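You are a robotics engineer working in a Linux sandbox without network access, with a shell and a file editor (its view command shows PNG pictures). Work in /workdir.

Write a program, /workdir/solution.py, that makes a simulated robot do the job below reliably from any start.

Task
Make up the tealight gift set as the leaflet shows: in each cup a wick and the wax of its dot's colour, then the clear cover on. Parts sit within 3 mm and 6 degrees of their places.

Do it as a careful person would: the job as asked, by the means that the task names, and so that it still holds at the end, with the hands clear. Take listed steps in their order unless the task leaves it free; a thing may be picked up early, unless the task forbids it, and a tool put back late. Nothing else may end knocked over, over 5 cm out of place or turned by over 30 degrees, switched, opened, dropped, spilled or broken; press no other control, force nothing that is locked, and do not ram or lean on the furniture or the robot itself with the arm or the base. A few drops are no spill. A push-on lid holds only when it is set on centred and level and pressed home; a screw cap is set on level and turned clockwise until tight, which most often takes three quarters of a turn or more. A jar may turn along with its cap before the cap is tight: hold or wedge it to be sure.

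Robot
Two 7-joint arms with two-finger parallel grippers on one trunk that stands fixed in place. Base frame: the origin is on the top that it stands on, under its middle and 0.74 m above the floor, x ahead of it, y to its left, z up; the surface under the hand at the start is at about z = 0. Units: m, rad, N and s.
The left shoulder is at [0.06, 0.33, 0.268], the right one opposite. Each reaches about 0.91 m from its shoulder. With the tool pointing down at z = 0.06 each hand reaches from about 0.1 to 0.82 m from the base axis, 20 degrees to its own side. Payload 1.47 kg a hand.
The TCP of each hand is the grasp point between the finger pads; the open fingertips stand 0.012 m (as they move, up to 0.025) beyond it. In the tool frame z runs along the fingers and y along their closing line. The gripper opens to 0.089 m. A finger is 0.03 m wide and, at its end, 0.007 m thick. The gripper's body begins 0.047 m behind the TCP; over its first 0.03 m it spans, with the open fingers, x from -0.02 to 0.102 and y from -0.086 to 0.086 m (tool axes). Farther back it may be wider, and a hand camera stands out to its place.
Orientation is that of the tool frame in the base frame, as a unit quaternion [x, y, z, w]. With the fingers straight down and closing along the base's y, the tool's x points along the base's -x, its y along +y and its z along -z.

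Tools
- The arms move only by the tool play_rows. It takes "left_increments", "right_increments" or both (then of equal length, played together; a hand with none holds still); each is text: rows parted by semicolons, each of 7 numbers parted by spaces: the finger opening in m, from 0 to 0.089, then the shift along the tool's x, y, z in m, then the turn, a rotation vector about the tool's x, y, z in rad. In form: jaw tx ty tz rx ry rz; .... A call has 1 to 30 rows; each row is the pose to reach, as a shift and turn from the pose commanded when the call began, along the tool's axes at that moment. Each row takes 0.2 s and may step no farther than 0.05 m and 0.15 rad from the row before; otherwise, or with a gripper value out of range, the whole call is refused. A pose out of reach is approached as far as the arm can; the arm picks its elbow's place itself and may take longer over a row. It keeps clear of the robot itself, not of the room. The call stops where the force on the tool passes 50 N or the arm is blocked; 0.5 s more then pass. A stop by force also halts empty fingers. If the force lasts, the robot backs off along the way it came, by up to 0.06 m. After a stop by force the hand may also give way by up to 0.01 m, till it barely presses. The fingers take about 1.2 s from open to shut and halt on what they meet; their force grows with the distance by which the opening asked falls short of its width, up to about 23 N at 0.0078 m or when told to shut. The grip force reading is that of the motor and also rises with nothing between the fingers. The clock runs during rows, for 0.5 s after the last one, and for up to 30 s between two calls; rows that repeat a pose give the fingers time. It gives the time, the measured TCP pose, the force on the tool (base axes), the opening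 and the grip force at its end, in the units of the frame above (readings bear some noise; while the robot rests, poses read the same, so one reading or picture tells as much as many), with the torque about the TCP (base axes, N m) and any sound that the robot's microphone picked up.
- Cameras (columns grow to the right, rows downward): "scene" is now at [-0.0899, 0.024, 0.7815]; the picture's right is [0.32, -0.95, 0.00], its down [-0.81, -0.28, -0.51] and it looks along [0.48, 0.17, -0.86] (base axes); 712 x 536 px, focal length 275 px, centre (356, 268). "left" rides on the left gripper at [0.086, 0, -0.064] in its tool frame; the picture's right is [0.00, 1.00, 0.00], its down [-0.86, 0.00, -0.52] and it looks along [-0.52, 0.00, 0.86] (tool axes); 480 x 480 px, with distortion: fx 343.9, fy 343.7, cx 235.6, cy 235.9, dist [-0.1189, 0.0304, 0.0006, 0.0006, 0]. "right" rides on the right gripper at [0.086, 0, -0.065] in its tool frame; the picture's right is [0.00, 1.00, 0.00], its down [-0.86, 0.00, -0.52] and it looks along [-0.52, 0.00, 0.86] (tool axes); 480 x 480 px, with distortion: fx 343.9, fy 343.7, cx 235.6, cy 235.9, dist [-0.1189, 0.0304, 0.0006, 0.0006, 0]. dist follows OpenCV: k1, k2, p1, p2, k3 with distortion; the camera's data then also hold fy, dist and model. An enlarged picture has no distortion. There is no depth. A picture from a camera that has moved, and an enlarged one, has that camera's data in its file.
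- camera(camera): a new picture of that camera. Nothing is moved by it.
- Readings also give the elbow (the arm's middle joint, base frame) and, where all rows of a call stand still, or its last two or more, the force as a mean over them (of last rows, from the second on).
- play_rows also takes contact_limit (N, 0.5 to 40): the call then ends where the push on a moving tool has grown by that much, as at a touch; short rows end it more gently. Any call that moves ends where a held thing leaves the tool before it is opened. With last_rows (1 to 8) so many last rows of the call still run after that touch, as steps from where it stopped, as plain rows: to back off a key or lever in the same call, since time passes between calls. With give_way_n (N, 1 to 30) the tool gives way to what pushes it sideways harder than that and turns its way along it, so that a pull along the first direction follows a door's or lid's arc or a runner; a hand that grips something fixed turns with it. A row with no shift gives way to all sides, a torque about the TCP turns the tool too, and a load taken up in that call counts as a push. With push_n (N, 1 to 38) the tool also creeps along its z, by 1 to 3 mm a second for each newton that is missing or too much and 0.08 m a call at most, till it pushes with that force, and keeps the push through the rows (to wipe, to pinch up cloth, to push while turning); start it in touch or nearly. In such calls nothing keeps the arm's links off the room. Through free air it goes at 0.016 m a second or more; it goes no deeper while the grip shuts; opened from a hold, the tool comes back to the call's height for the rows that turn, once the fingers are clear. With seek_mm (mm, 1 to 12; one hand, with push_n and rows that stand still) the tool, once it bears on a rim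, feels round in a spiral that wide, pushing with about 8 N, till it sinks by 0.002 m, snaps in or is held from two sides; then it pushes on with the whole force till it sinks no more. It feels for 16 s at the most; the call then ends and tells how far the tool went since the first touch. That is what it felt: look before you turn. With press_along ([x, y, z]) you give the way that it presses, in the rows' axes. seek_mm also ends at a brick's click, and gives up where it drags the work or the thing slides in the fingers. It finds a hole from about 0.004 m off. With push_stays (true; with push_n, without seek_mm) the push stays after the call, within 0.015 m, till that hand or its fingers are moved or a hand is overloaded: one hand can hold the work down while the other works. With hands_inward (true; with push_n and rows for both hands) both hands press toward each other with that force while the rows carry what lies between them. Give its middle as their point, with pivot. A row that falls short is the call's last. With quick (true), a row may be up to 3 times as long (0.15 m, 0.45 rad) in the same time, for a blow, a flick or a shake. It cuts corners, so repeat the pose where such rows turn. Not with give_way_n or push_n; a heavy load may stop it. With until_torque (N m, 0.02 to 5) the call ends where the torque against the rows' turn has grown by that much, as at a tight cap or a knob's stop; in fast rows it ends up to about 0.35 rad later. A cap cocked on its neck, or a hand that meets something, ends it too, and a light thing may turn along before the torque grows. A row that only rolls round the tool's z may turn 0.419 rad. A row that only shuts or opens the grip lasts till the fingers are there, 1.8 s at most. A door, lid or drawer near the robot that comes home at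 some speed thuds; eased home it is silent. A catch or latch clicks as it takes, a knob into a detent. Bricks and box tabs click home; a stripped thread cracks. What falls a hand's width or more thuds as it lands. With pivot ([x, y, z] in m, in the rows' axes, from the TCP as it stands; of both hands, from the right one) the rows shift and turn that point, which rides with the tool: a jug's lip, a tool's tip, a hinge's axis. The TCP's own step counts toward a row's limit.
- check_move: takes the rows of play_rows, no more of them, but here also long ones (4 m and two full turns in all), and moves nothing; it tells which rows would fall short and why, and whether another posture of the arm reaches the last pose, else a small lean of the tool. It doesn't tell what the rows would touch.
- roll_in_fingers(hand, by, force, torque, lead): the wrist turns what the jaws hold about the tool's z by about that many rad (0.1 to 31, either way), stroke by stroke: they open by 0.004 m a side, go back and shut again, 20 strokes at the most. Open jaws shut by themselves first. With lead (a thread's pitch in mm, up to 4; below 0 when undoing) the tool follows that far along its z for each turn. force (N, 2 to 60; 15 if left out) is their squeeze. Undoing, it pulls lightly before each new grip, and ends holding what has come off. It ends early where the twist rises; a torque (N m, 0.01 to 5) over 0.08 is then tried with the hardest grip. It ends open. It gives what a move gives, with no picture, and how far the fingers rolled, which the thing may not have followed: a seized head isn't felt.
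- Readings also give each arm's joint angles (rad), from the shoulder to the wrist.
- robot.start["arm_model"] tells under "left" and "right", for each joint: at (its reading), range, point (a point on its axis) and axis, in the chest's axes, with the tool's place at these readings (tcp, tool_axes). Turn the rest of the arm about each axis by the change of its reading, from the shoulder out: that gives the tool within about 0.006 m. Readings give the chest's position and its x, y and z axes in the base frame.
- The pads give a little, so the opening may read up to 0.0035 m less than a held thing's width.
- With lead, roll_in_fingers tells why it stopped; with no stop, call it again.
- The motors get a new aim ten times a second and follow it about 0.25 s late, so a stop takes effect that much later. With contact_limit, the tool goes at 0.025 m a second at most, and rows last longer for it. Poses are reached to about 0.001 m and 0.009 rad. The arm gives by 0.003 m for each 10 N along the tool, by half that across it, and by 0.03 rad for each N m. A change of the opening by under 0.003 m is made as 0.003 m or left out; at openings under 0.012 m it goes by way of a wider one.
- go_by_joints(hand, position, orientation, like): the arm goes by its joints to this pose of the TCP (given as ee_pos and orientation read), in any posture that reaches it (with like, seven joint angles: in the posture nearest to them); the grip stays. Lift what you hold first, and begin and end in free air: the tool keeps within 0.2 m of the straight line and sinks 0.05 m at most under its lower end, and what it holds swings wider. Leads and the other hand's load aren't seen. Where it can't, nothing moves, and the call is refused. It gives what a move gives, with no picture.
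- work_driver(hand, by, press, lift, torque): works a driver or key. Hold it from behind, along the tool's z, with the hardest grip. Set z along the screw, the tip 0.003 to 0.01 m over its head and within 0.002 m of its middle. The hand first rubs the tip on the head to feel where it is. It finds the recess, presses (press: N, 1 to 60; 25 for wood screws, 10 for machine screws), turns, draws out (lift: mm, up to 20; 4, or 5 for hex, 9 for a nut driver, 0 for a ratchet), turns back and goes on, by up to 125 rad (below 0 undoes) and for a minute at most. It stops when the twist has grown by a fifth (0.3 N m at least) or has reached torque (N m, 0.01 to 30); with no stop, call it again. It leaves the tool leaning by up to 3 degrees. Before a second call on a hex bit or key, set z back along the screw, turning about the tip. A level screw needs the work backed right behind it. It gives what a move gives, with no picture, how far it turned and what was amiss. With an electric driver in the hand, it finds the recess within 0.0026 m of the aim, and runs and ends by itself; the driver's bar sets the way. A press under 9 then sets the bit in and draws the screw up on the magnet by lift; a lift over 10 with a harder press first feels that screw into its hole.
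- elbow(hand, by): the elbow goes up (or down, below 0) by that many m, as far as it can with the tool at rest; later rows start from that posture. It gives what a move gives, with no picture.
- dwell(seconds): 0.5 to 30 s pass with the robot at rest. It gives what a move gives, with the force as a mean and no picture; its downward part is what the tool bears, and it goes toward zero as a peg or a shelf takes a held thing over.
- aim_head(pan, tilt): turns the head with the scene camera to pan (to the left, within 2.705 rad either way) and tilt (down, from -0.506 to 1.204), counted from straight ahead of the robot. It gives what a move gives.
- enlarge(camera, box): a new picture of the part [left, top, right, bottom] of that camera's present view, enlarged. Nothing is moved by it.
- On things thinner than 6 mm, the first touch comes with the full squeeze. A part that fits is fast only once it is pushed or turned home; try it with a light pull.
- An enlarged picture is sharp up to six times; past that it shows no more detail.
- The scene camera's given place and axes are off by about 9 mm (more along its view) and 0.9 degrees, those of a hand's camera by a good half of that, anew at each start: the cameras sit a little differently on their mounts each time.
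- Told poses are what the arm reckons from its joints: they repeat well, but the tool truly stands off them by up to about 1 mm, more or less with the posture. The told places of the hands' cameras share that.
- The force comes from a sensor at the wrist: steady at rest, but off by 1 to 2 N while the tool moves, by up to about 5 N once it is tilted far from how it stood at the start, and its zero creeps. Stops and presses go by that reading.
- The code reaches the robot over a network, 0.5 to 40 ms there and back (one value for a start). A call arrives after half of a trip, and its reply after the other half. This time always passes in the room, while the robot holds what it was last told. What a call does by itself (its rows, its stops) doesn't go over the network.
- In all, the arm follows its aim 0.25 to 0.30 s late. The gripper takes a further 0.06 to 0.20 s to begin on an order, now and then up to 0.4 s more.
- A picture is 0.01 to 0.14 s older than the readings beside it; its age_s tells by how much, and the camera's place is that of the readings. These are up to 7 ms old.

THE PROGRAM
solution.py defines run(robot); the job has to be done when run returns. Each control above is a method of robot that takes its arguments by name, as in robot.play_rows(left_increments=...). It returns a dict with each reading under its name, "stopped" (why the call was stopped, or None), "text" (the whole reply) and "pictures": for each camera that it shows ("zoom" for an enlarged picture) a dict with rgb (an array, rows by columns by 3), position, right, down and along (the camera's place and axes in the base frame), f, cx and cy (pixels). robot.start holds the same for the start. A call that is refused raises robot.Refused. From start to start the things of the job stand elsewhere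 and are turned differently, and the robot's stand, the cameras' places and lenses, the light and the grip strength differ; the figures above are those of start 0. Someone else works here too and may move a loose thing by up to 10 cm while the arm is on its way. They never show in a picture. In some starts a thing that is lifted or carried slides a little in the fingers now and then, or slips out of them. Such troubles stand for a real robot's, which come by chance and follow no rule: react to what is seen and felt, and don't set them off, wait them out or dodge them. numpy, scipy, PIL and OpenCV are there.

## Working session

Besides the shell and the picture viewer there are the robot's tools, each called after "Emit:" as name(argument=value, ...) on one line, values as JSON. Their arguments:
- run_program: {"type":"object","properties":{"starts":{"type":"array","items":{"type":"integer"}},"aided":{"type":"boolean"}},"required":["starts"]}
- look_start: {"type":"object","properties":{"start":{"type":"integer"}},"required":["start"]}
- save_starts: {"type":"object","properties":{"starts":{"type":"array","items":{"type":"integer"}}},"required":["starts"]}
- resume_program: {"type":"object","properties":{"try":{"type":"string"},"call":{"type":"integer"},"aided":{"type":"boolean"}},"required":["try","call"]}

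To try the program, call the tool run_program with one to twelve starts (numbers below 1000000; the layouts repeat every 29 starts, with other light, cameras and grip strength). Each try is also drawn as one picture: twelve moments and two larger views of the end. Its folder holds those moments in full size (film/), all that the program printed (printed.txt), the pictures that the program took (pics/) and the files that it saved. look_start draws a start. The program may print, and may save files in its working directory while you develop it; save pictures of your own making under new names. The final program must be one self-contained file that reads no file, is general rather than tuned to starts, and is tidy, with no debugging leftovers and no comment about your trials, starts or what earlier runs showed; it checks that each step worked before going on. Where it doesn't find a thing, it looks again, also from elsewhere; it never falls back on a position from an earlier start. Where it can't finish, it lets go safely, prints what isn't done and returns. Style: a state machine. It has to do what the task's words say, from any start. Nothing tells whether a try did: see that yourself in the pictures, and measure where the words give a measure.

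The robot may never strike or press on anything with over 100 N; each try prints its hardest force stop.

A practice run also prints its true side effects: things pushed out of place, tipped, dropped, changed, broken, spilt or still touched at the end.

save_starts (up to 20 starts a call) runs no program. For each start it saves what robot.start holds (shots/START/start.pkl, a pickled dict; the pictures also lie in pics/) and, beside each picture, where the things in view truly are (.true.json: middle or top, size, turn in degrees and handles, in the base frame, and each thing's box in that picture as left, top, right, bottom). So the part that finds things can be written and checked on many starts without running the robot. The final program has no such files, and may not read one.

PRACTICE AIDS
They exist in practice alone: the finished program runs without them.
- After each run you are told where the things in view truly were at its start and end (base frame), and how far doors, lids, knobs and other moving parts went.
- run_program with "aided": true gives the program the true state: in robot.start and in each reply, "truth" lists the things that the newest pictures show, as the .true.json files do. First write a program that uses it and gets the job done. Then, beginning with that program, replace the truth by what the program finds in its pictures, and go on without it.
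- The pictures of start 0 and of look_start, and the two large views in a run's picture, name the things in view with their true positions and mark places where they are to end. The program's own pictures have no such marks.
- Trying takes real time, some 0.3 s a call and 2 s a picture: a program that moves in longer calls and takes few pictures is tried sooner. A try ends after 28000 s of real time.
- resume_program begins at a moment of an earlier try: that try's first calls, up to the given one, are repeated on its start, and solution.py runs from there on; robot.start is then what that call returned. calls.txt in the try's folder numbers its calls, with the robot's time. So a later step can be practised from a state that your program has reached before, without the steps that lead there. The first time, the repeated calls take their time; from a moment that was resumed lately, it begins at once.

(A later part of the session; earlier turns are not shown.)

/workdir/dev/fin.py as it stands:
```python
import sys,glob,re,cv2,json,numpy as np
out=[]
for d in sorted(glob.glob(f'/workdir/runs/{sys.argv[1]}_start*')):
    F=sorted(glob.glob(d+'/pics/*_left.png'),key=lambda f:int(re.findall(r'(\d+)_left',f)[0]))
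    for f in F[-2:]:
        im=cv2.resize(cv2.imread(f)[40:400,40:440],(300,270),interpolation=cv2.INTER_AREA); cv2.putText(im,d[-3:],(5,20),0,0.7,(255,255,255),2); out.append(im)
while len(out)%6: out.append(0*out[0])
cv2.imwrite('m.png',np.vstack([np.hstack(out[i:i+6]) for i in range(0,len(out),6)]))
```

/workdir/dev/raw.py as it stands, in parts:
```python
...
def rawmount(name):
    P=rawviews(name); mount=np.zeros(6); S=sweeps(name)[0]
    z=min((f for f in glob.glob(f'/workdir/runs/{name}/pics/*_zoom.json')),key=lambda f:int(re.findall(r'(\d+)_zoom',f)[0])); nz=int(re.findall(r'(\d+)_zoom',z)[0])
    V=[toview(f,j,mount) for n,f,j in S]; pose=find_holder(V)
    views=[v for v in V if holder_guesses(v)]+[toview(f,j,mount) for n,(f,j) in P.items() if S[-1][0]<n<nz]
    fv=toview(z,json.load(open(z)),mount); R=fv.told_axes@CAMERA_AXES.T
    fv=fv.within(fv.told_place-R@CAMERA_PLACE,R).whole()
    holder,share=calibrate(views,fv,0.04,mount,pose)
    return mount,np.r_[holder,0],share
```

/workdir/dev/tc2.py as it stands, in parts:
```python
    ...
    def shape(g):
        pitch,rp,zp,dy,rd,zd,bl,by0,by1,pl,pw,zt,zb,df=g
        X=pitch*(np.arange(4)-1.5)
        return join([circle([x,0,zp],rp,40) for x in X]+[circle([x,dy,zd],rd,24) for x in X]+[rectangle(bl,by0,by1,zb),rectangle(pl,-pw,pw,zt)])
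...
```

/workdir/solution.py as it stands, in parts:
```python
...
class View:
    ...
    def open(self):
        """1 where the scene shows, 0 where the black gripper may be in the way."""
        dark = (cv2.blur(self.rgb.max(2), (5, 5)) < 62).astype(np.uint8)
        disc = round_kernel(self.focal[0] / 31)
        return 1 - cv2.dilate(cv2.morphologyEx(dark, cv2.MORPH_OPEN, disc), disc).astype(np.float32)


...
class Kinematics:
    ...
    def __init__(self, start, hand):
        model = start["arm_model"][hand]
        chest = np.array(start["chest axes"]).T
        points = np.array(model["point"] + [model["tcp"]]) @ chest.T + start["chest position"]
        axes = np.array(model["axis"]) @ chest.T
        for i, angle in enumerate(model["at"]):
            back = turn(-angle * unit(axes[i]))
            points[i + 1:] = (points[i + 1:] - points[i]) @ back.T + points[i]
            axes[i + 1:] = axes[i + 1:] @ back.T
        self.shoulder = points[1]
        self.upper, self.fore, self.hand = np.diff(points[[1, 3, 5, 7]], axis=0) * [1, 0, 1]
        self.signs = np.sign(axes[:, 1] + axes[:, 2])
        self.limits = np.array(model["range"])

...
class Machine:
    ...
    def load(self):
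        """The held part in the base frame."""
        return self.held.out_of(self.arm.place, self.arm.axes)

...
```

```bash
cd /workdir/dev; python3 fin.py 038; cp m.png m1.png; python3 - <<'E'
import glob,re,cv2,json,numpy as np
H={344:(0.238,0.088,-99),345:(0.279,0.139,-165),346:(0.277,0.273,-17),347:(0.247,0.044,175),348:(0.267,0.268,-171),349:(0.248,0.126,-6),350:(0.245,0.183,105),351:(0.293,0.07,-159),352:(0.284,0.196,-90),353:(0.322,0.168,159),354:(0.312,0.187,-161),366:(0.314,0.191,-44)}
rows=[]
for s,(x,y,a) in H.items():
    F=sorted(glob.glob(f'/workdir/runs/038_start{s}/pics/*_zoom.json'),key=lambda f:-int(re.findall(r'(\d+)_zoom',f)[0]))[1:]
    row=[]
    for u in (-0.0765,-0.0255,0.0255,0.0765):
        p=np.array([x+u*np.cos(np.radians(a)),y+u*np.sin(np.radians(a)),0.031])
        for f in F:
            j=json.load(open(f)); q=np.array([j['right'],j['down'],j['along']])@(p-j['position']); im=None
            px=q[:2]/q[2]*j['f']+[j['cx'],j['cy']]; im=cv2.imread(f.replace('json','png'))
            if q[2]>0.17 and np.linalg.norm(px/im.shape[0]-0.5)<0.2: break
        im=cv2.resize(im,(150,150),interpolation=cv2.INTER_AREA); cv2.putText(im,str(s),(3,15),0,0.5,(255,255,255),1); row.append(im)
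    rows.append(np.hstack(row))
cv2.imwrite('m2.png',np.vstack([np.hstack(rows[i:i+3]) for i in range(0,12,3)]))
F=sorted(glob.glob('/workdir/runs/038_start345/film/*.png'))
cv2.imwrite('m3.png',np.hstack([cv2.imread(F[0]),cv2.imread(F[-1])]))
E
cmp /workdir/solution.py /workdir/runs/038_start345/solution.py && echo same
```

```text
same
```

View /workdir/dev/m1.png

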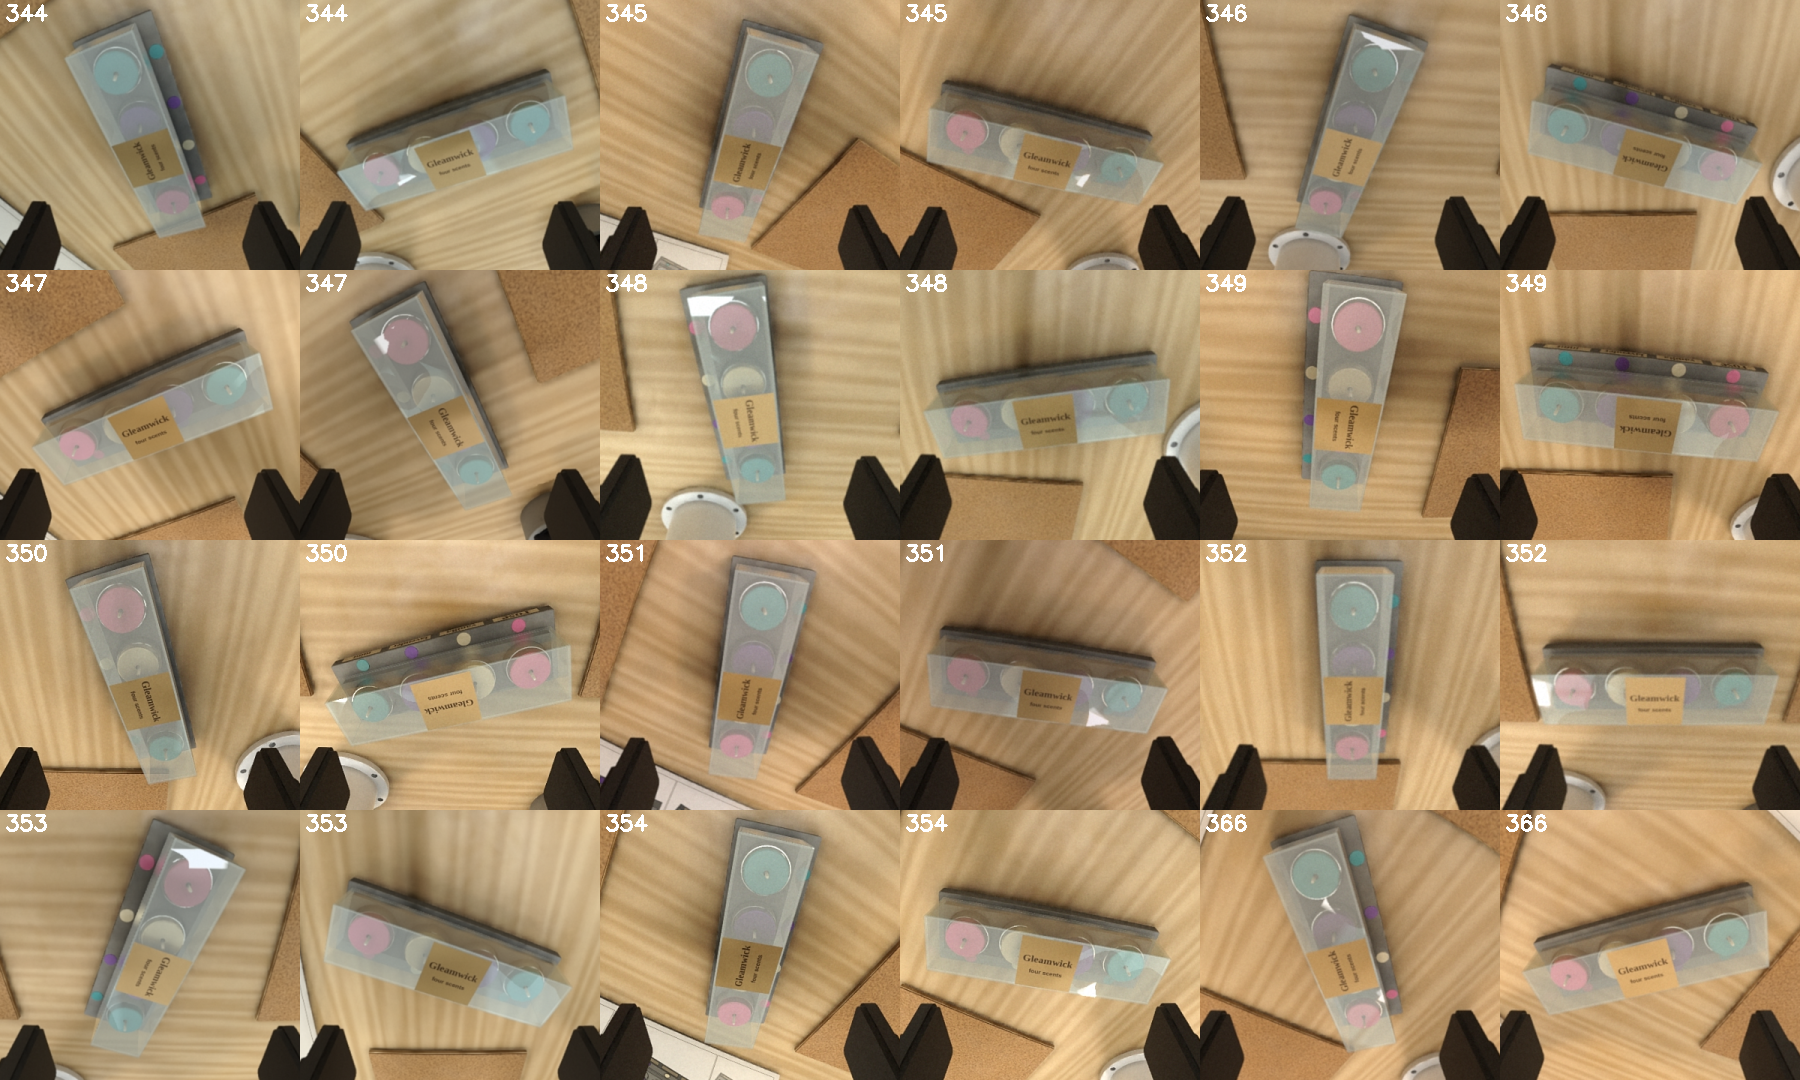

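View /workdir/dev/m2.png

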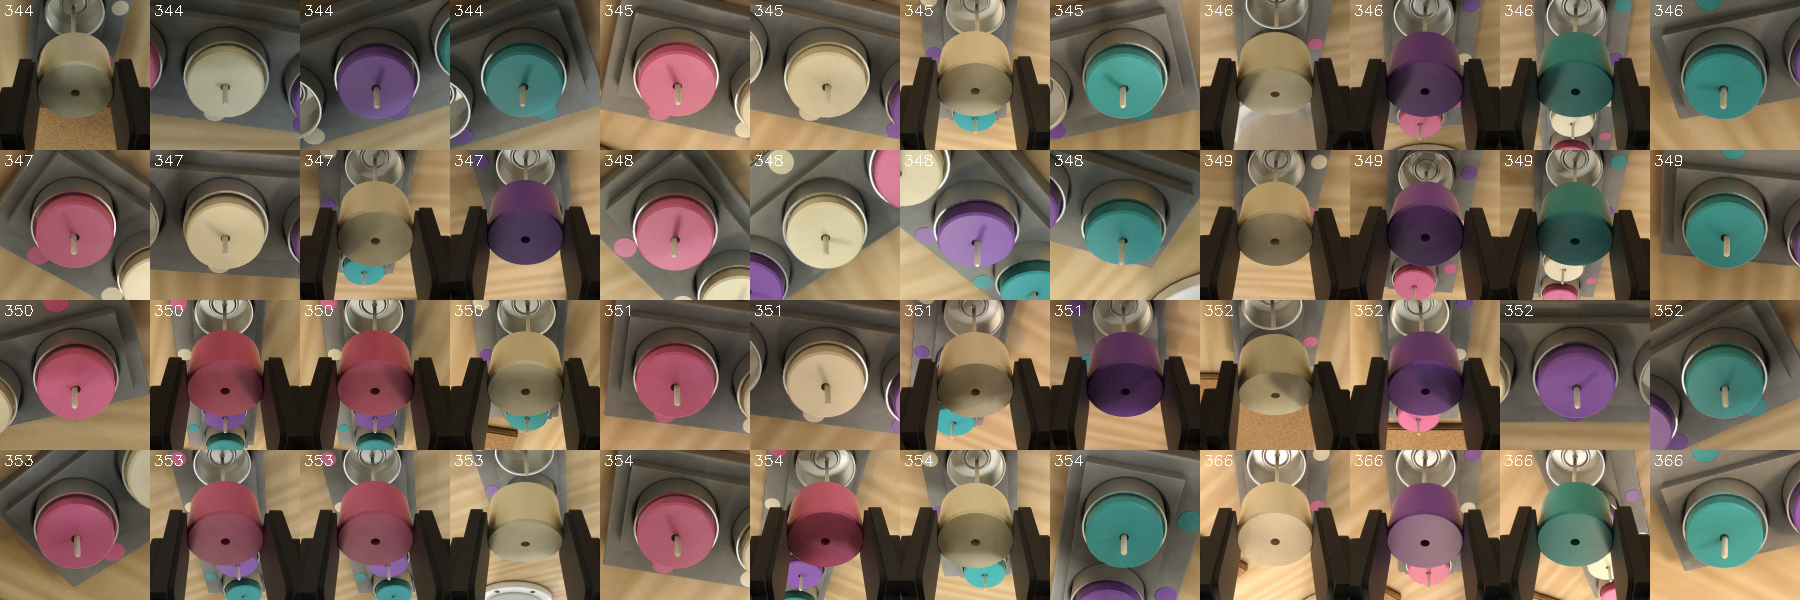

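View /workdir/dev/m3.png

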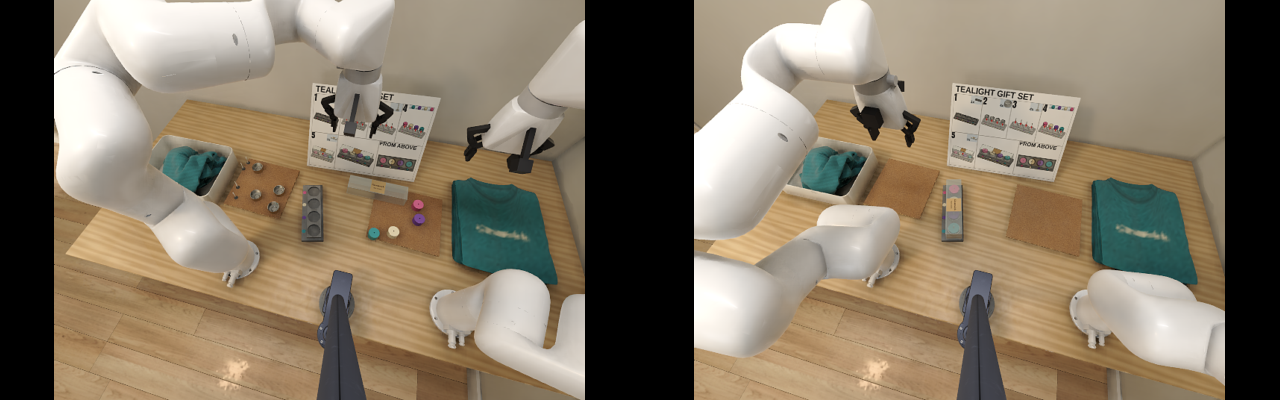

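Emit:
run_program(starts=[356,357,358,359,360,361,362,363,364,365,367,368])

```text
start 356: the program ran to its end; ended at 935 s after 653 calls; force stops 0; side effects: none; picture: runs/039_start356/film.png
truly, at the start (base frame, m): tealight holder middle [0.343, 0.151, 0.012], turned 42.0 degrees; deep metal cup middle [0.292, 0.377, 0.019], turned -84.0 degrees; pressed wax blank middle [0.285, 0.011, 0.021], turned 1.0 degrees; deep metal cup middle [0.377, 0.302, 0.01], turned -93.0 degrees; pressed wax blank middle [0.25, -0.125, 0.021], turned 90.0 degrees; deep metal cup middle [0.279, 0.444, 0.019], turned 92.0 degrees; pressed wax blank middle [0.32, -0.125, 0.021], turned 90.0 degrees; deep metal cup middle [0.369, 0.453, 0.019], turned 85.0 degrees; waxed wick middle [0.441, 0.34, 0.019], turned 107.0 degrees; pressed wax blank middle [0.315, -0.06, 0.021], turned -143.0 degrees; clear cover middle [0.401, -0.085, 0.032], turned -90.0 degrees; gift set leaflet middle [0.584, 0.196, 0.133], turned -89.0 degrees; wax board middle [0.325, -0.085, 0.005], turned -90.0 degrees; cup board middle [0.329, 0.454, 0.005], turned -95.0 degrees; folded teal t-shirt middle [0.379, -0.379, 0.029], turned -89.0 degrees; folded teal t-shirt middle [0.396, -0.374, 0.009], turned -91.0 degrees
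truly, at the end (base frame, m): tealight holder middle [0.343, 0.151, 0.012], turned 42.0 degrees; deep metal cup middle [0.284, 0.104, 0.026], turned -152.0 degrees; waxed wick middle [0.284, 0.104, 0.038], turned 19.0 degrees; pressed wax blank middle [0.284, 0.104, 0.031], turned 165.0 degrees; deep metal cup middle [0.397, 0.206, 0.026], turned 56.0 degrees; pressed wax blank middle [0.321, 0.138, 0.031], turned 134.0 degrees; deep metal cup middle [0.321, 0.138, 0.026], turned 77.0 degrees; waxed wick middle [0.397, 0.206, 0.038], turned 174.0 degrees; pressed wax blank middle [0.359, 0.172, 0.031], turned 120.0 degrees; deep metal cup middle [0.359, 0.172, 0.026], turned -80.0 degrees; waxed wick middle [0.321, 0.138, 0.038], turned 65.0 degrees; pressed wax blank middle [0.397, 0.206, 0.031], turned -110.0 degrees; clear cover middle [0.341, 0.155, 0.039], turned 42.0 degrees; cup board middle [0.329, 0.454, 0.005], turned -95.0 degrees; gift set leaflet middle [0.584, 0.196, 0.133], turned -89.0 degrees
The gift set is made up.

start 357: the program ran to its end; ended at 828 s after 599 calls; force stops 0; side effects: none; picture: runs/039_start357/film.png
truly, at the start (base frame, m): tealight holder middle [0.297, 0.11, 0.012], turned -93.0 degrees; deep metal cup middle [0.385, 0.208, 0.01], turned -96.0 degrees; pressed wax blank middle [0.322, -0.035, 0.017], turned -50.0 degrees; deep metal cup middle [0.263, 0.262, 0.019], turned 68.0 degrees; pressed wax blank middle [0.26, -0.203, 0.021], turned 87.0 degrees; deep metal cup middle [0.434, 0.364, 0.019], turned -179.0 degrees; waxed wick middle [0.391, 0.427, 0.028], turned -29.0 degrees; pressed wax blank middle [0.431, -0.042, 0.018], turned -87.0 degrees; deep metal cup middle [0.391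, 0.299, 0.019], turned 155.0 degrees; waxed wick middle [0.427, 0.433, 0.028], turned 91.0 degrees; pressed wax blank middle [0.244, -0.076, 0.021], turned 105.0 degrees; clear cover middle [0.406, -0.21, 0.032], turned 2.0 degrees; wax board middle [0.337, -0.167, 0.005], turned -93.0 degrees; gift set leaflet middle [0.594, 0.114, 0.133], turned -97.0 degrees; folded teal t-shirt middle [0.379, -0.479, 0.029], turned -89.0 degrees; folded teal t-shirt middle [0.396, -0.474, 0.009], turned -91.0 degrees
truly, at the end (base frame, m): tealight holder middle [0.297, 0.11, 0.012], turned -93.0 degrees; deep metal cup middle [0.3, 0.085, 0.026], turned -96.0 degrees; pressed wax blank middle [0.307, 0.186, 0.031], turned 147.0 degrees; deep metal cup middle [0.298, 0.034, 0.026], turned 114.0 degrees; waxed wick middle [0.299, 0.035, 0.038], turned 165.0 degrees; pressed wax blank middle [0.304, 0.135, 0.031], turned 147.0 degrees; deep metal cup middle [0.304, 0.136, 0.026], turned 31.0 degrees; waxed wick middle [0.307, 0.186, 0.038], turned -67.0 degrees; pressed wax blank middle [0.3, 0.084, 0.031], turned -70.0 degrees; deep metal cup middle [0.307, 0.187, 0.026], turned 125.0 degrees; pressed wax blank middle [0.298, 0.034, 0.031], turned -75.0 degrees; clear cover middle [0.303, 0.109, 0.039], turned -93.0 degrees; cup board middle [0.325, 0.345, 0.005], turned -90.0 degrees; gift set leaflet middle [0.594, 0.114, 0.133], turned -97.0 degrees; teal t-shirt middle [0.323, 0.634, 0.05], its own corners (two of the hem, then the upper outer ends) [[0.422, 0.591, 0.006], [0.39, 0.61, 0.005], [0.42, 0.674, 0.035], [0.42, 0.659, 0.008]], the middle of its top edge [0.264, 0.656, 0.082], 12% lying open
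The gift set is made up.

start 358: the program ran to its end; ended at 1501 s after 984 calls; force stops 0; side effects: none; picture: runs/039_start358/film.png
truly, at the start (base frame, m): tealight holder middle [0.193, 0.194, 0.012], turned 167.0 degrees; deep metal cup middle [0.167, 0.378, 0.016], turned -125.0 degrees; waxed wick middle [0.359, 0.571, 0.028], turned 179.0 degrees; pressed wax blank middle [0.269, 0.014, 0.021], turned 90.0 degrees; deep metal cup middle [0.252, 0.461, 0.019], turned -137.0 degrees; pressed wax blank middle [0.271, -0.048, 0.021], turned -30.0 degrees; pressed wax blank middle [0.265, 0.086, 0.021], turned -12.0 degrees; deep metal cup middle [0.344, 0.481, 0.019], turned -166.0 degrees; pressed wax blank middle [0.19, 0.041, 0.021], turned -168.0 degrees; clear cover middle [0.35, -0.026, 0.032], turned -90.0 degrees; gift set leaflet middle [0.529, 0.275, 0.133], turned -92.0 degrees; folded teal t-shirt middle [0.329, -0.329, 0.029], turned -89.0 degrees; folded teal t-shirt middle [0.346, -0.324, 0.009], turned -91.0 degrees; cup board middle [0.275, 0.495, 0.005], turned -90.0 degrees; wax board middle [0.274, -0.026, 0.005], turned -90.0 degrees
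truly, at the end (base frame, m): tealight holder middle [0.193, 0.194, 0.012], turned 167.0 degrees; deep metal cup middle [0.267, 0.172, 0.026], turned -154.0 degrees; pressed wax blank middle [0.268, 0.172, 0.031], turned 105.0 degrees; deep metal cup middle [0.168, 0.195, 0.026], turned 87.0 degrees; waxed wick middle [0.216, 0.184, 0.038], turned 71.0 degrees; pressed wax blank middle [0.217, 0.184, 0.031], turned -45.0 degrees; deep metal cup middle [0.217, 0.184, 0.026], turned 103.0 degrees; waxed wick middle [0.118, 0.206, 0.038], turned 130.0 degrees; pressed wax blank middle [0.168, 0.195, 0.031], turned 107.0 degrees; deep metal cup middle [0.118, 0.207, 0.026], turned 75.0 degrees; waxed wick middle [0.268, 0.172, 0.038], turned 23.0 degrees; pressed wax blank middle [0.118, 0.206, 0.031], turned 101.0 degrees; clear cover middle [0.193, 0.189, 0.039], turned 167.0 degrees; gift set leaflet middle [0.53, 0.276, 0.133], turned -92.0 degrees; cup board middle [0.275, 0.495, 0.005], turned -90.0 degrees
the wick at the cream dot: the move was cut short
the wick at the pink dot: the move was cut short
the cover: the move was cut short
the cover: the move was cut short
The gift set is made up.

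start 359: the program ran to its end; ended at 1352 s after 853 calls; force stops 0; side effects: none; picture: runs/039_start359/film.png
truly, at the start (base frame, m): tealight holder middle [0.244, 0.238, 0.012], turned -84.0 degrees; deep metal cup middle [0.195, 0.419, 0.019], turned 86.0 degrees; waxed wick middle [0.422, 0.462, 0.004], turned -95.0 degrees; pressed wax blank middle [0.262, 0.093, 0.019], turned 89.0 degrees; deep metal cup middle [0.254, 0.56, 0.019], turned -134.0 degrees; pressed wax blank middle [0.2, -0.075, 0.021], turned 90.0 degrees; deep metal cup middle [0.37, 0.374, 0.015], turned -151.0 degrees; pressed wax blank middle [0.27, -0.075, 0.021], turned 90.0 degrees; deep metal cup middle [0.347, 0.536, 0.019], turned -42.0 degrees; pressed wax blank middle [0.175, -0.01, 0.021], turned 84.0 degrees; clear cover middle [0.34, 0.047, 0.032], turned 89.0 degrees; gift set leaflet middle [0.537, 0.282, 0.133], turned -96.0 degrees; folded teal t-shirt middle [0.329, -0.329, 0.029], turned -89.0 degrees; folded teal t-shirt middle [0.346, -0.324, 0.009], turned -91.0 degrees; cup board middle [0.285, 0.501, 0.005], turned -95.0 degrees; wax board middle [0.275, -0.035, 0.005], turned -90.0 degrees
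truly, at the end (base frame, m): tealight holder middle [0.244, 0.238, 0.012], turned -84.0 degrees; deep metal cup middle [0.251, 0.213, 0.026], turned -18.0 degrees; waxed wick middle [0.256, 0.164, 0.038], turned -4.0 degrees; pressed wax blank middle [0.242, 0.315, 0.031], turned -166.0 degrees; deep metal cup middle [0.241, 0.315, 0.026], turned -75.0 degrees; waxed wick middle [0.246, 0.264, 0.038], turned -85.0 degrees; pressed wax blank middle [0.247, 0.263, 0.031], turned 0.0 degrees; deep metal cup middle [0.257, 0.163, 0.026], turned 33.0 degrees; waxed wick middle [0.242, 0.315, 0.038], turned 76.0 degrees; pressed wax blank middle [0.251, 0.213, 0.031], turned 134.0 degrees; deep metal cup middle [0.247, 0.264, 0.026], turned -131.0 degrees; waxed wick middle [0.252, 0.213, 0.038], turned 71.0 degrees; pressed wax blank middle [0.257, 0.164, 0.031], turned 174.0 degrees; clear cover middle [0.25, 0.238, 0.039], turned -84.0 degrees; gift set leaflet middle [0.537, 0.282, 0.133], turned -96.0 degrees; cup board middle [0.285, 0.501, 0.005], turned -95.0 degrees
the cover: the holder has been moved
the cover: the holder has been moved
the cover: the move was cut short
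The gift set is made up.

start 360: the program ran to its end; ended at 882 s after 618 calls; force stops 0; side effects: none; picture: runs/039_start360/film.png
truly, at the start (base frame, m): tealight holder middle [0.344, 0.185, 0.012], turned 131.0 degrees; deep metal cup middle [0.241, 0.371, 0.019], turned 73.0 degrees; pressed wax blank middle [0.335, -0.047, 0.021], turned 96.0 degrees; deep metal cup middle [0.309, 0.466, 0.019], turned -19.0 degrees; pressed wax blank middle [0.25, -0.125, 0.021], turned 90.0 degrees; deep metal cup middle [0.336, 0.38, 0.019], turned -33.0 degrees; pressed wax blank middle [0.307, 0.043, 0.018], turned -75.0 degrees; deep metal cup middle [0.428, 0.442, 0.019], turned 46.0 degrees; pressed wax blank middle [0.217, 0.001, 0.021], turned 19.0 degrees; clear cover middle [0.401, -0.085, 0.032], turned -90.0 degrees; gift set leaflet middle [0.61, 0.177, 0.133], turned -89.0 degrees; wax board middle [0.325, -0.085, 0.005], turned -90.0 degrees; cup board middle [0.325, 0.445, 0.005], turned -90.0 degrees; folded teal t-shirt middle [0.379, -0.379, 0.029], turned -89.0 degrees; folded teal t-shirt middle [0.396, -0.374, 0.009], turned -91.0 degrees
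truly, at the end (base frame, m): tealight holder middle [0.344, 0.185, 0.012], turned 131.0 degrees; deep metal cup middle [0.358, 0.163, 0.026], turned 15.0 degrees; waxed wick middle [0.392, 0.124, 0.038], turned 38.0 degrees; pressed wax blank middle [0.392, 0.124, 0.031], turned -145.0 degrees; deep metal cup middle [0.291, 0.239, 0.026], turned -64.0 degrees; pressed wax blank middle [0.358, 0.163, 0.031], turned 120.0 degrees; deep metal cup middle [0.324, 0.2, 0.026], turned -107.0 degrees; waxed wick middle [0.291, 0.238, 0.038], turned -116.0 degrees; pressed wax blank middle [0.325, 0.2, 0.031], turned -61.0 degrees; deep metal cup middle [0.392, 0.124, 0.026], turned -29.0 degrees; pressed wax blank middle [0.291, 0.239, 0.031], turned -57.0 degrees; clear cover middle [0.341, 0.181, 0.039], turned 132.0 degrees; cup board middle [0.325, 0.445, 0.005], turned -90.0 degrees; gift set leaflet middle [0.61, 0.177, 0.133], turned -89.0 degrees
The gift set is made up.

start 361: the program ran to its end; ended at 1892 s after 1216 calls; force stops 0; side effects: none; picture: runs/039_start361/film.png
truly, at the start (base frame, m): tealight holder middle [0.212, 0.187, 0.012], turned 18.0 degrees; deep metal cup middle [0.376, 0.345, 0.019], turned -166.0 degrees; pressed wax blank middle [0.171, 0.048, 0.018], turned -137.0 degrees; deep metal cup middle [0.253, 0.329, 0.016], turned 172.0 degrees; pressed wax blank middle [0.275, -0.107, 0.021], turned -12.0 degrees; deep metal cup middle [0.17, 0.346, 0.019], turned 169.0 degrees; waxed wick middle [0.394, 0.536, 0.019], turned 97.0 degrees; pressed wax blank middle [0.248, 0.048, 0.019], turned -24.0 degrees; deep metal cup middle [0.307, 0.476, 0.019], turned -106.0 degrees; waxed wick middle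 [0.391, 0.419, 0.019], turned -65.0 degrees; pressed wax blank middle [0.235, -0.035, 0.021], turned 15.0 degrees; clear cover middle [0.35, -0.077, 0.032], turned -88.0 degrees; gift set leaflet middle [0.532, 0.15, 0.133], turned -94.0 degrees; cup board middle [0.264, 0.448, 0.005], turned -87.0 degrees; folded teal t-shirt middle [0.329, -0.379, 0.029], turned -89.0 degrees; folded teal t-shirt middle [0.346, -0.374, 0.009], turned -91.0 degrees
truly, at the end (base frame, m): tealight holder middle [0.212, 0.186, 0.012], turned 18.0 degrees; deep metal cup middle [0.186, 0.184, 0.026], turned 106.0 degrees; waxed wick middle [0.235, 0.199, 0.038], turned 161.0 degrees; pressed wax blank middle [0.138, 0.167, 0.031], turned -120.0 degrees; deep metal cup middle [0.283, 0.215, 0.026], turned 89.0 degrees; waxed wick middle [0.282, 0.215, 0.038], turned 71.0 degrees; pressed wax blank middle [0.186, 0.184, 0.031], turned 131.0 degrees; deep metal cup middle [0.235, 0.199, 0.026], turned 169.0 degrees; waxed wick middle [0.138, 0.167, 0.038], turned 81.0 degrees; pressed wax blank middle [0.236, 0.199, 0.031], turned 45.0 degrees; deep metal cup middle [0.138, 0.167, 0.026], turned -105.0 degrees; pressed wax blank middle [0.283, 0.215, 0.031], turned -105.0 degrees; clear cover middle [0.21, 0.191, 0.039], turned 18.0 degrees; cup board middle [0.264, 0.448, 0.005], turned -87.0 degrees; gift set leaflet middle [0.532, 0.15, 0.133], turned -94.0 degrees
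the wick at the purple dot: the move was cut short
the wick at the teal dot: the fingers met something
the wick at the teal dot: no such part is in sight
the wick at the teal dot: no such part is in sight
The gift set is made up.

start 362: the program ran to its end; ended at 1049 s after 711 calls; force stops 0; side effects: none; picture: runs/039_start362/film.png
truly, at the start (base frame, m): tealight holder middle [0.286, 0.203, 0.012], turned 164.0 degrees; deep metal cup middle [0.219, 0.366, 0.019], turned -60.0 degrees; pressed wax blank middle [0.224, -0.025, 0.021], turned -126.0 degrees; deep metal cup middle [0.236, 0.457, 0.019], turned 19.0 degrees; pressed wax blank middle [0.294, -0.037, 0.021], turned -65.0 degrees; deep metal cup middle [0.285, 0.372, 0.019], turned 177.0 degrees; waxed wick middle [0.47, 0.466, 0.004], turned 64.0 degrees; pressed wax blank middle [0.242, -0.138, 0.021], turned 167.0 degrees; deep metal cup middle [0.406, 0.325, 0.015], turned -81.0 degrees; pressed wax blank middle [0.305, 0.064, 0.012], turned 158.0 degrees; clear cover middle [0.407, -0.054, 0.032], turned -89.0 degrees; gift set leaflet middle [0.563, 0.199, 0.133], turned -92.0 degrees; wax board middle [0.325, -0.085, 0.005], turned -90.0 degrees; folded teal t-shirt middle [0.379, -0.379, 0.029], turned -89.0 degrees; folded teal t-shirt middle [0.396, -0.374, 0.009], turned -91.0 degrees; cup board middle [0.325, 0.445, 0.005], turned -90.0 degrees
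truly, at the end (base frame, m): tealight holder middle [0.286, 0.203, 0.012], turned 164.0 degrees; deep metal cup middle [0.309, 0.191, 0.026], turned -91.0 degrees; waxed wick middle [0.259, 0.206, 0.038], turned 12.0 degrees; pressed wax blank middle [0.358, 0.177, 0.031], turned -111.0 degrees; deep metal cup middle [0.259, 0.205, 0.026], turned -42.0 degrees; waxed wick middle [0.211, 0.218, 0.038], turned 82.0 degrees; pressed wax blank middle [0.309, 0.191, 0.031], turned -21.0 degrees; deep metal cup middle [0.211, 0.219, 0.026], turned 119.0 degrees; waxed wick middle [0.358, 0.178, 0.038], turned -68.0 degrees; pressed wax blank middle [0.26, 0.205, 0.031], turned 137.0 degrees; deep metal cup middle [0.358, 0.178, 0.026], turned -155.0 degrees; pressed wax blank middle [0.211, 0.218, 0.031], turned -141.0 degrees; clear cover middle [0.284, 0.198, 0.039], turned 164.0 degrees; cup board middle [0.325, 0.445, 0.005], turned -90.0 degrees; gift set leaflet middle [0.563, 0.199, 0.133], turned -92.0 degrees
the cup at the teal dot: the fingers missed the part
The gift set is made up.

start 363: the program ran to its end; ended at 855 s after 598 calls; force stops 0; side effects: none; picture: runs/039_start363/film.png
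truly, at the start (base frame, m): tealight holder middle [0.338, 0.289, 0.012], turned 164.0 degrees; deep metal cup middle [0.387, 0.4, 0.01], turned 19.0 degrees; waxed wick middle [0.376, 0.662, 0.028], turned 103.0 degrees; pressed wax blank middle [0.34, -0.029, 0.021], turned 19.0 degrees; deep metal cup middle [0.223, 0.569, 0.019], turned 159.0 degrees; waxed wick middle [0.338, 0.65, 0.028], turned -8.0 degrees; pressed wax blank middle [0.278, -0.015, 0.021], turned 63.0 degrees; deep metal cup middle [0.423, 0.501, 0.019], turned 5.0 degrees; waxed wick middle [0.222, 0.662, 0.028], turned -179.0 degrees; pressed wax blank middle [0.238, 0.09, 0.021], turned -36.0 degrees; deep metal cup middle [0.363, 0.563, 0.019], turned 91.0 degrees; waxed wick middle [0.421, 0.637, 0.028], turned 38.0 degrees; pressed wax blank middle [0.345, 0.158, 0.016], turned 8.0 degrees; clear cover middle [0.412, 0.02, 0.032], turned -90.0 degrees; wax board middle [0.336, 0.021, 0.005], turned -90.0 degrees; teal t-shirt middle [0.323, 0.834, 0.05], its own corners (two of the hem, then the upper outer ends) [[0.422, 0.791, 0.006], [0.39, 0.81, 0.005], [0.42, 0.874, 0.035], [0.42, 0.859, 0.008]], the middle of its top edge [0.264, 0.856, 0.082], 12% lying open
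truly, at the end (base frame, m): tealight holder middle [0.338, 0.289, 0.012], turned 164.0 degrees; deep metal cup middle [0.41, 0.264, 0.026], turned 4.0 degrees; waxed wick middle [0.409, 0.263, 0.038], turned 58.0 degrees; pressed wax blank middle [0.41, 0.263, 0.031], turned 27.0 degrees; deep metal cup middle [0.36, 0.277, 0.026], turned 115.0 degrees; waxed wick middle [0.264, 0.305, 0.038], turned 40.0 degrees; pressed wax blank middle [0.36, 0.277, 0.031], turned 79.0 degrees; deep metal cup middle [0.311, 0.292, 0.026], turned -70.0 degrees; waxed wick middle [0.312, 0.292, 0.038], turned 153.0 degrees; pressed wax blank middle [0.311, 0.291, 0.031], turned 39.0 degrees; deep metal cup middle [0.263, 0.305, 0.026], turned 165.0 degrees; pressed wax blank middle [0.263, 0.305, 0.031], turned 85.0 degrees; clear cover middle [0.337, 0.284, 0.039], turned 164.0 degrees; gift set leaflet middle [0.608, 0.354, 0.133], turned -88.0 degrees; cup board middle [0.323, 0.56, 0.005], turned -89.0 degrees; wax board middle [0.336, 0.021, 0.005], turned -90.0 degrees
The gift set is made up.

start 364: the program ran to its end; ended at 1757 s after 1149 calls; force stops 0; side effects: none; picture: runs/039_start364/film.png
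truly, at the start (base frame, m): tealight holder middle [0.329, 0.188, 0.012], turned 23.0 degrees; deep metal cup middle [0.232, 0.356, 0.019], turned -113.0 degrees; waxed wick middle [0.541, 0.526, 0.019], turned -159.0 degrees; pressed wax blank middle [0.304, -0.01, 0.021], turned 114.0 degrees; deep metal cup middle [0.267, 0.475, 0.019], turned -170.0 degrees; waxed wick middle [0.327, 0.52, 0.028], turned -81.0 degrees; pressed wax blank middle [0.245, -0.107, 0.021], turned 24.0 degrees; deep metal cup middle [0.369, 0.311, 0.01], turned 159.0 degrees; waxed wick middle [0.365, 0.533, 0.028], turned -114.0 degrees; pressed wax blank middle [0.32, -0.125, 0.021], turned 90.0 degrees; deep metal cup middle [0.299, 0.387, 0.019], turned -22.0 degrees; pressed wax blank middle [0.242, 0.019, 0.021], turned -165.0 degrees; clear cover middle [0.404, -0.04, 0.032], turned -87.0 degrees; gift set leaflet middle [0.585, 0.172, 0.133], turned -93.0 degrees; cup board middle [0.325, 0.445, 0.005], turned -90.0 degrees; wax board middle [0.325, -0.085, 0.005], turned -90.0 degrees
truly, at the end (base frame, m): tealight holder middle [0.329, 0.188, 0.012], turned 23.0 degrees; deep metal cup middle [0.351, 0.203, 0.026], turned -113.0 degrees; waxed wick middle [0.398, 0.223, 0.038], turned -141.0 degrees; pressed wax blank middle [0.257, 0.163, 0.031], turned -155.0 degrees; deep metal cup middle [0.304, 0.183, 0.026], turned -171.0 degrees; pressed wax blank middle [0.304, 0.183, 0.031], turned 70.0 degrees; deep metal cup middle [0.397, 0.223, 0.026], turned 113.0 degrees; waxed wick middle [0.257, 0.163, 0.038], turned -98.0 degrees; pressed wax blank middle [0.351, 0.203, 0.031], turned 105.0 degrees; deep metal cup middle [0.257, 0.163, 0.026], turned -81.0 degrees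; pressed wax blank middle [0.397, 0.223, 0.031], turned -135.0 degrees; clear cover middle [0.327, 0.193, 0.039], turned 23.0 degrees; cup board middle [0.325, 0.445, 0.005], turned -90.0 degrees; gift set leaflet middle [0.585, 0.172, 0.133], turned -93.0 degrees
the wick at the purple dot: the move was cut short
the wick at the teal dot: the move was cut short
the wick at the teal dot: the move was cut short
the wick at the teal dot: the move was cut short
The gift set is made up.

start 365: the program ran to its end; ended at 2575 s after 1454 calls; force stops 0; side effects: none; picture: runs/039_start365/film.png
truly, at the start (base frame, m): tealight holder middle [0.276, 0.21, 0.012], turned -37.0 degrees; deep metal cup middle [0.434, 0.434, 0.019], turned 5.0 degrees; waxed wick middle [0.283, 0.576, 0.02], turned 95.0 degrees; pressed wax blank middle [0.321, -0.007, 0.021], turned 174.0 degrees; deep metal cup middle [0.257, 0.445, 0.019], turned -122.0 degrees; waxed wick middle [0.436, 0.332, 0.019], turned 115.0 degrees; pressed wax blank middle [0.249, -0.114, 0.021], turned 87.0 degrees; deep metal cup middle [0.356, 0.389, 0.019], turned 63.0 degrees; waxed wick middle [0.254, 0.524, 0.028], turned 42.0 degrees; pressed wax blank middle [0.245, 0.045, 0.021], turned -142.0 degrees; deep metal cup middle [0.373, 0.454, 0.019], turned 90.0 degrees; waxed wick middle [0.406, 0.547, 0.028], turned 136.0 degrees; pressed wax blank middle [0.262, -0.046, 0.021], turned 90.0 degrees; clear cover middle [0.425, -0.122, 0.032], turned -15.0 degrees; wax board middle [0.326, -0.078, 0.005], turned -93.0 degrees; gift set leaflet middle [0.577, 0.158, 0.133], turned -91.0 degrees
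truly, at the end (base frame, m): tealight holder middle [0.276, 0.21, 0.012], turned -37.0 degrees; deep metal cup middle [0.341, 0.168, 0.026], turned 4.0 degrees; waxed wick middle [0.341, 0.168, 0.038], turned 128.0 degrees; pressed wax blank middle [0.22, 0.26, 0.031], turned 83.0 degrees; deep metal cup middle [0.301, 0.199, 0.026], turned 178.0 degrees; waxed wick middle [0.3, 0.199, 0.038], turned 85.0 degrees; pressed wax blank middle [0.348, -0.032, 0.021], turned 90.0 degrees; deep metal cup middle [0.219, 0.26, 0.026], turned 18.0 degrees; waxed wick middle [0.26, 0.229, 0.038], turned 80.0 degrees; pressed wax blank middle [0.245, 0.045, 0.021], turned -142.0 degrees; deep metal cup middle [0.259, 0.23, 0.026], turned 83.0 degrees; waxed wick middle [0.219, 0.26, 0.038], turned -144.0 degrees; pressed wax blank middle [0.262, -0.046, 0.021], turned 90.0 degrees; clear cover middle [0.425, -0.122, 0.032], turned -15.0 degrees; cup board middle [0.333, 0.451, 0.005], turned -90.0 degrees; gift set leaflet middle [0.577, 0.158, 0.133], turned -91.0 degrees
the cup at the pink dot: the part has been moved
the wax at the cream dot: the move was cut short
the wax at the cream dot: no such part is in sight
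the wax at the cream dot: no such part is in sight
the wax at the cream dot: no such part is in sight
the wax at the cream dot: no such part is in sight
the wax at the cream dot: no such part is in sight
the wax at the cream dot: no such part is in sight
the wax at the cream dot: no such part is in sight
the wax at the cream dot: no such part is in sight
the wax at the cream dot: no such part is in sight
the wax at the cream dot: no such part is in sight
the wax at the cream dot: no such part is in sight
the wax at the cream dot: no such part is in sight
Not done: the wax at the cream dot, the wax at the purple dot, the wax at the teal dot, the cover.

start 367: the program ran to its end; ended at 856 s after 594 calls; force stops 0; side effects: none; picture: runs/039_start367/film.png
truly, at the start (base frame, m): tealight holder middle [0.302, 0.269, 0.012], turned 165.0 degrees; deep metal cup middle [0.259, 0.409, 0.019], turned 145.0 degrees; waxed wick middle [0.295, 0.602, 0.028], turned -8.0 degrees; pressed wax blank middle [0.319, 0.046, 0.021], turned -91.0 degrees; deep metal cup middle [0.309, 0.476, 0.019], turned -1.0 degrees; pressed wax blank middle [0.297, -0.057, 0.021], turned -71.0 degrees; deep metal cup middle [0.411, 0.389, 0.017], turned -34.0 degrees; waxed wick middle [0.346, 0.603, 0.028], turned -47.0 degrees; pressed wax blank middle [0.346, 0.118, 0.012], turned 27.0 degrees; deep metal cup middle [0.394, 0.5, 0.019], turned -11.0 degrees; waxed wick middle [0.316, 0.563, 0.028], turned -175.0 degrees; pressed wax blank middle [0.259, 0.106, 0.017], turned -18.0 degrees; clear cover middle [0.397, -0.029, 0.032], turned -90.0 degrees; wax board middle [0.321, -0.029, 0.005], turned -90.0 degrees; gift set leaflet middle [0.586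, 0.307, 0.133], turned -94.0 degrees; cup board middle [0.318, 0.497, 0.005], turned -85.0 degrees
truly, at the end (base frame, m): tealight holder middle [0.302, 0.269, 0.012], turned 165.0 degrees; deep metal cup middle [0.325, 0.258, 0.026], turned 100.0 degrees; waxed wick middle [0.374, 0.244, 0.038], turned -51.0 degrees; pressed wax blank middle [0.375, 0.244, 0.031], turned -106.0 degrees; deep metal cup middle [0.227, 0.285, 0.026], turned -45.0 degrees; pressed wax blank middle [0.326, 0.257, 0.031], turned -11.0 degrees; deep metal cup middle [0.374, 0.244, 0.026], turned 31.0 degrees; waxed wick middle [0.276, 0.271, 0.038], turned -9.0 degrees; pressed wax blank middle [0.277, 0.271, 0.031], turned 101.0 degrees; deep metal cup middle [0.276, 0.271, 0.026], turned -70.0 degrees; waxed wick middle [0.227, 0.285, 0.038], turned 171.0 degrees; pressed wax blank middle [0.228, 0.285, 0.031], turned 70.0 degrees; clear cover middle [0.3, 0.264, 0.039], turned 164.0 degrees; gift set leaflet middle [0.586, 0.307, 0.133], turned -94.0 degrees; cup board middle [0.319, 0.497, 0.005], turned -85.0 degrees
The gift set is made up.

start 368: the program ran to its end; ended at 1208 s after 825 calls; force stops 0; side effects: none; picture: runs/039_start368/film.png
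truly, at the start (base frame, m): tealight holder middle [0.288, 0.164, 0.012], turned -170.0 degrees; deep metal cup middle [0.366, 0.302, 0.01], turned 121.0 degrees; waxed wick middle [0.255, 0.542, 0.028], turned -144.0 degrees; pressed wax blank middle [0.292, 0.023, 0.021], turned 168.0 degrees; deep metal cup middle [0.267, 0.413, 0.019], turned 109.0 degrees; pressed wax blank middle [0.256, -0.121, 0.021], turned 89.0 degrees; deep metal cup middle [0.359, 0.377, 0.019], turned 92.0 degrees; pressed wax blank middle [0.326, -0.122, 0.021], turned 89.0 degrees; deep metal cup middle [0.331, 0.499, 0.019], turned 25.0 degrees; pressed wax blank middle [0.309, -0.05, 0.021], turned 54.0 degrees; clear cover middle [0.407, -0.082, 0.032], turned -91.0 degrees; gift set leaflet middle [0.577, 0.211, 0.133], turned -91.0 degrees; wax board middle [0.331, -0.082, 0.005], turned -91.0 degrees; folded teal t-shirt middle [0.379, -0.379, 0.029], turned -89.0 degrees; folded teal t-shirt middle [0.396, -0.374, 0.009], turned -91.0 degrees; cup board middle [0.317, 0.448, 0.005], turned -88.0 degrees
truly, at the end (base frame, m): tealight holder middle [0.288, 0.164, 0.012], turned -170.0 degrees; deep metal cup middle [0.364, 0.173, 0.026], turned -87.0 degrees; waxed wick middle [0.214, 0.146, 0.038], turned 171.0 degrees; pressed wax blank middle [0.364, 0.173, 0.031], turned 18.0 degrees; deep metal cup middle [0.214, 0.146, 0.026], turned 35.0 degrees; waxed wick middle [0.314, 0.164, 0.038], turned 68.0 degrees; pressed wax blank middle [0.314, 0.164, 0.031], turned 104.0 degrees; deep metal cup middle [0.264, 0.155, 0.026], turned 92.0 degrees; pressed wax blank middle [0.264, 0.155, 0.031], turned 90.0 degrees; deep metal cup middle [0.314, 0.164, 0.026], turned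 -20.0 degrees; waxed wick middle [0.363, 0.173, 0.038], turned -127.0 degrees; pressed wax blank middle [0.214, 0.147, 0.031], turned -141.0 degrees; clear cover middle [0.289, 0.16, 0.039], turned -170.0 degrees; cup board middle [0.317, 0.448, 0.005], turned -88.0 degrees; gift set leaflet middle [0.577, 0.211, 0.133], turned -91.0 degrees
the cup at the purple dot: the part has been moved
the cup at the pink dot: the move was cut short
The gift set is made up.
```

```bash
cd /workdir; cmp solution.py dev/clean_v3.py && echo same; wc -l solution.py; ls; ls dev | head -100; cd dev; cat fin.py; python3 fin.py 039
```

```text
same
2300 solution.py
dev
pics
runs
shots
solution.py
src
start0
base.py
build.py
cal.pkl
cal2.pkl
clean_v2.py
clean_v3.py
collect.py
data.py
dbg.py
drop.py
drop2.py
e1.py
e10.py
e2.py
e21.py
e22.py
e23.py
e3.py
e4.py
e5.py
e6.py
e7.py
e8.py
e9.py
ed.py
exp.py
fin.py
held.pkl
inj.py
kin.py
lf.py
lg.py
m.png
m1.png
m2.png
m3.png
mkres.py
mkres2.py
mont.py
mounts.pkl
out.txt
raw.py
res.py
scene1.pkl
scene10.pkl
scene11.pkl
scene13.pkl
scene15.pkl
scene21.pkl
scene22.pkl
scene24.pkl
scene25.pkl
scene27.pkl
scene28.pkl
scene9.pkl
sh.sh
show.py
sol.py
sol_old.py
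spy.py
src_bak1
src_bak10
src_bak2
src_bak3
src_bak4
src_bak5
src_bak6
src_bak7
src_bak8
src_bak9
summ.py
t1.py
t146.py
t166.py
t2.py
t21.py
t22.py
t23.py
t24.py
t25.py
t26.py
t27.py
t28.py
t29.py
t3.py
t30.py
t31.py
t32.py
t33.py
t34.py
t35.py
t36.py
t37.py
t38.py
t39.py
t4.py
t40.py
t41.py
t42.py
t43.py
import sys,glob,re,cv2,json,numpy as np
out=[]
for d in sorted(glob.glob(f'/workdir/runs/{sys.argv[1]}_start*')):
    F=sorted(glob.glob(d+'/pics/*_left.png'),key=lambda f:int(re.findall(r'(\d+)_left',f)[0]))
    for f in F[-2:]:
        im=cv2.resize(cv2.imread(f)[40:400,40:440],(300,270),interpolation=cv2.INTER_AREA); cv2.putText(im,d[-3:],(5,20),0,0.7,(255,255,255),2); out.append(im)
while len(out)%6: out.append(0*out[0])
cv2.imwrite('m.png',np.vstack([np.hstack(out[i:i+6]) for i in range(0,len(out),6)]))
```

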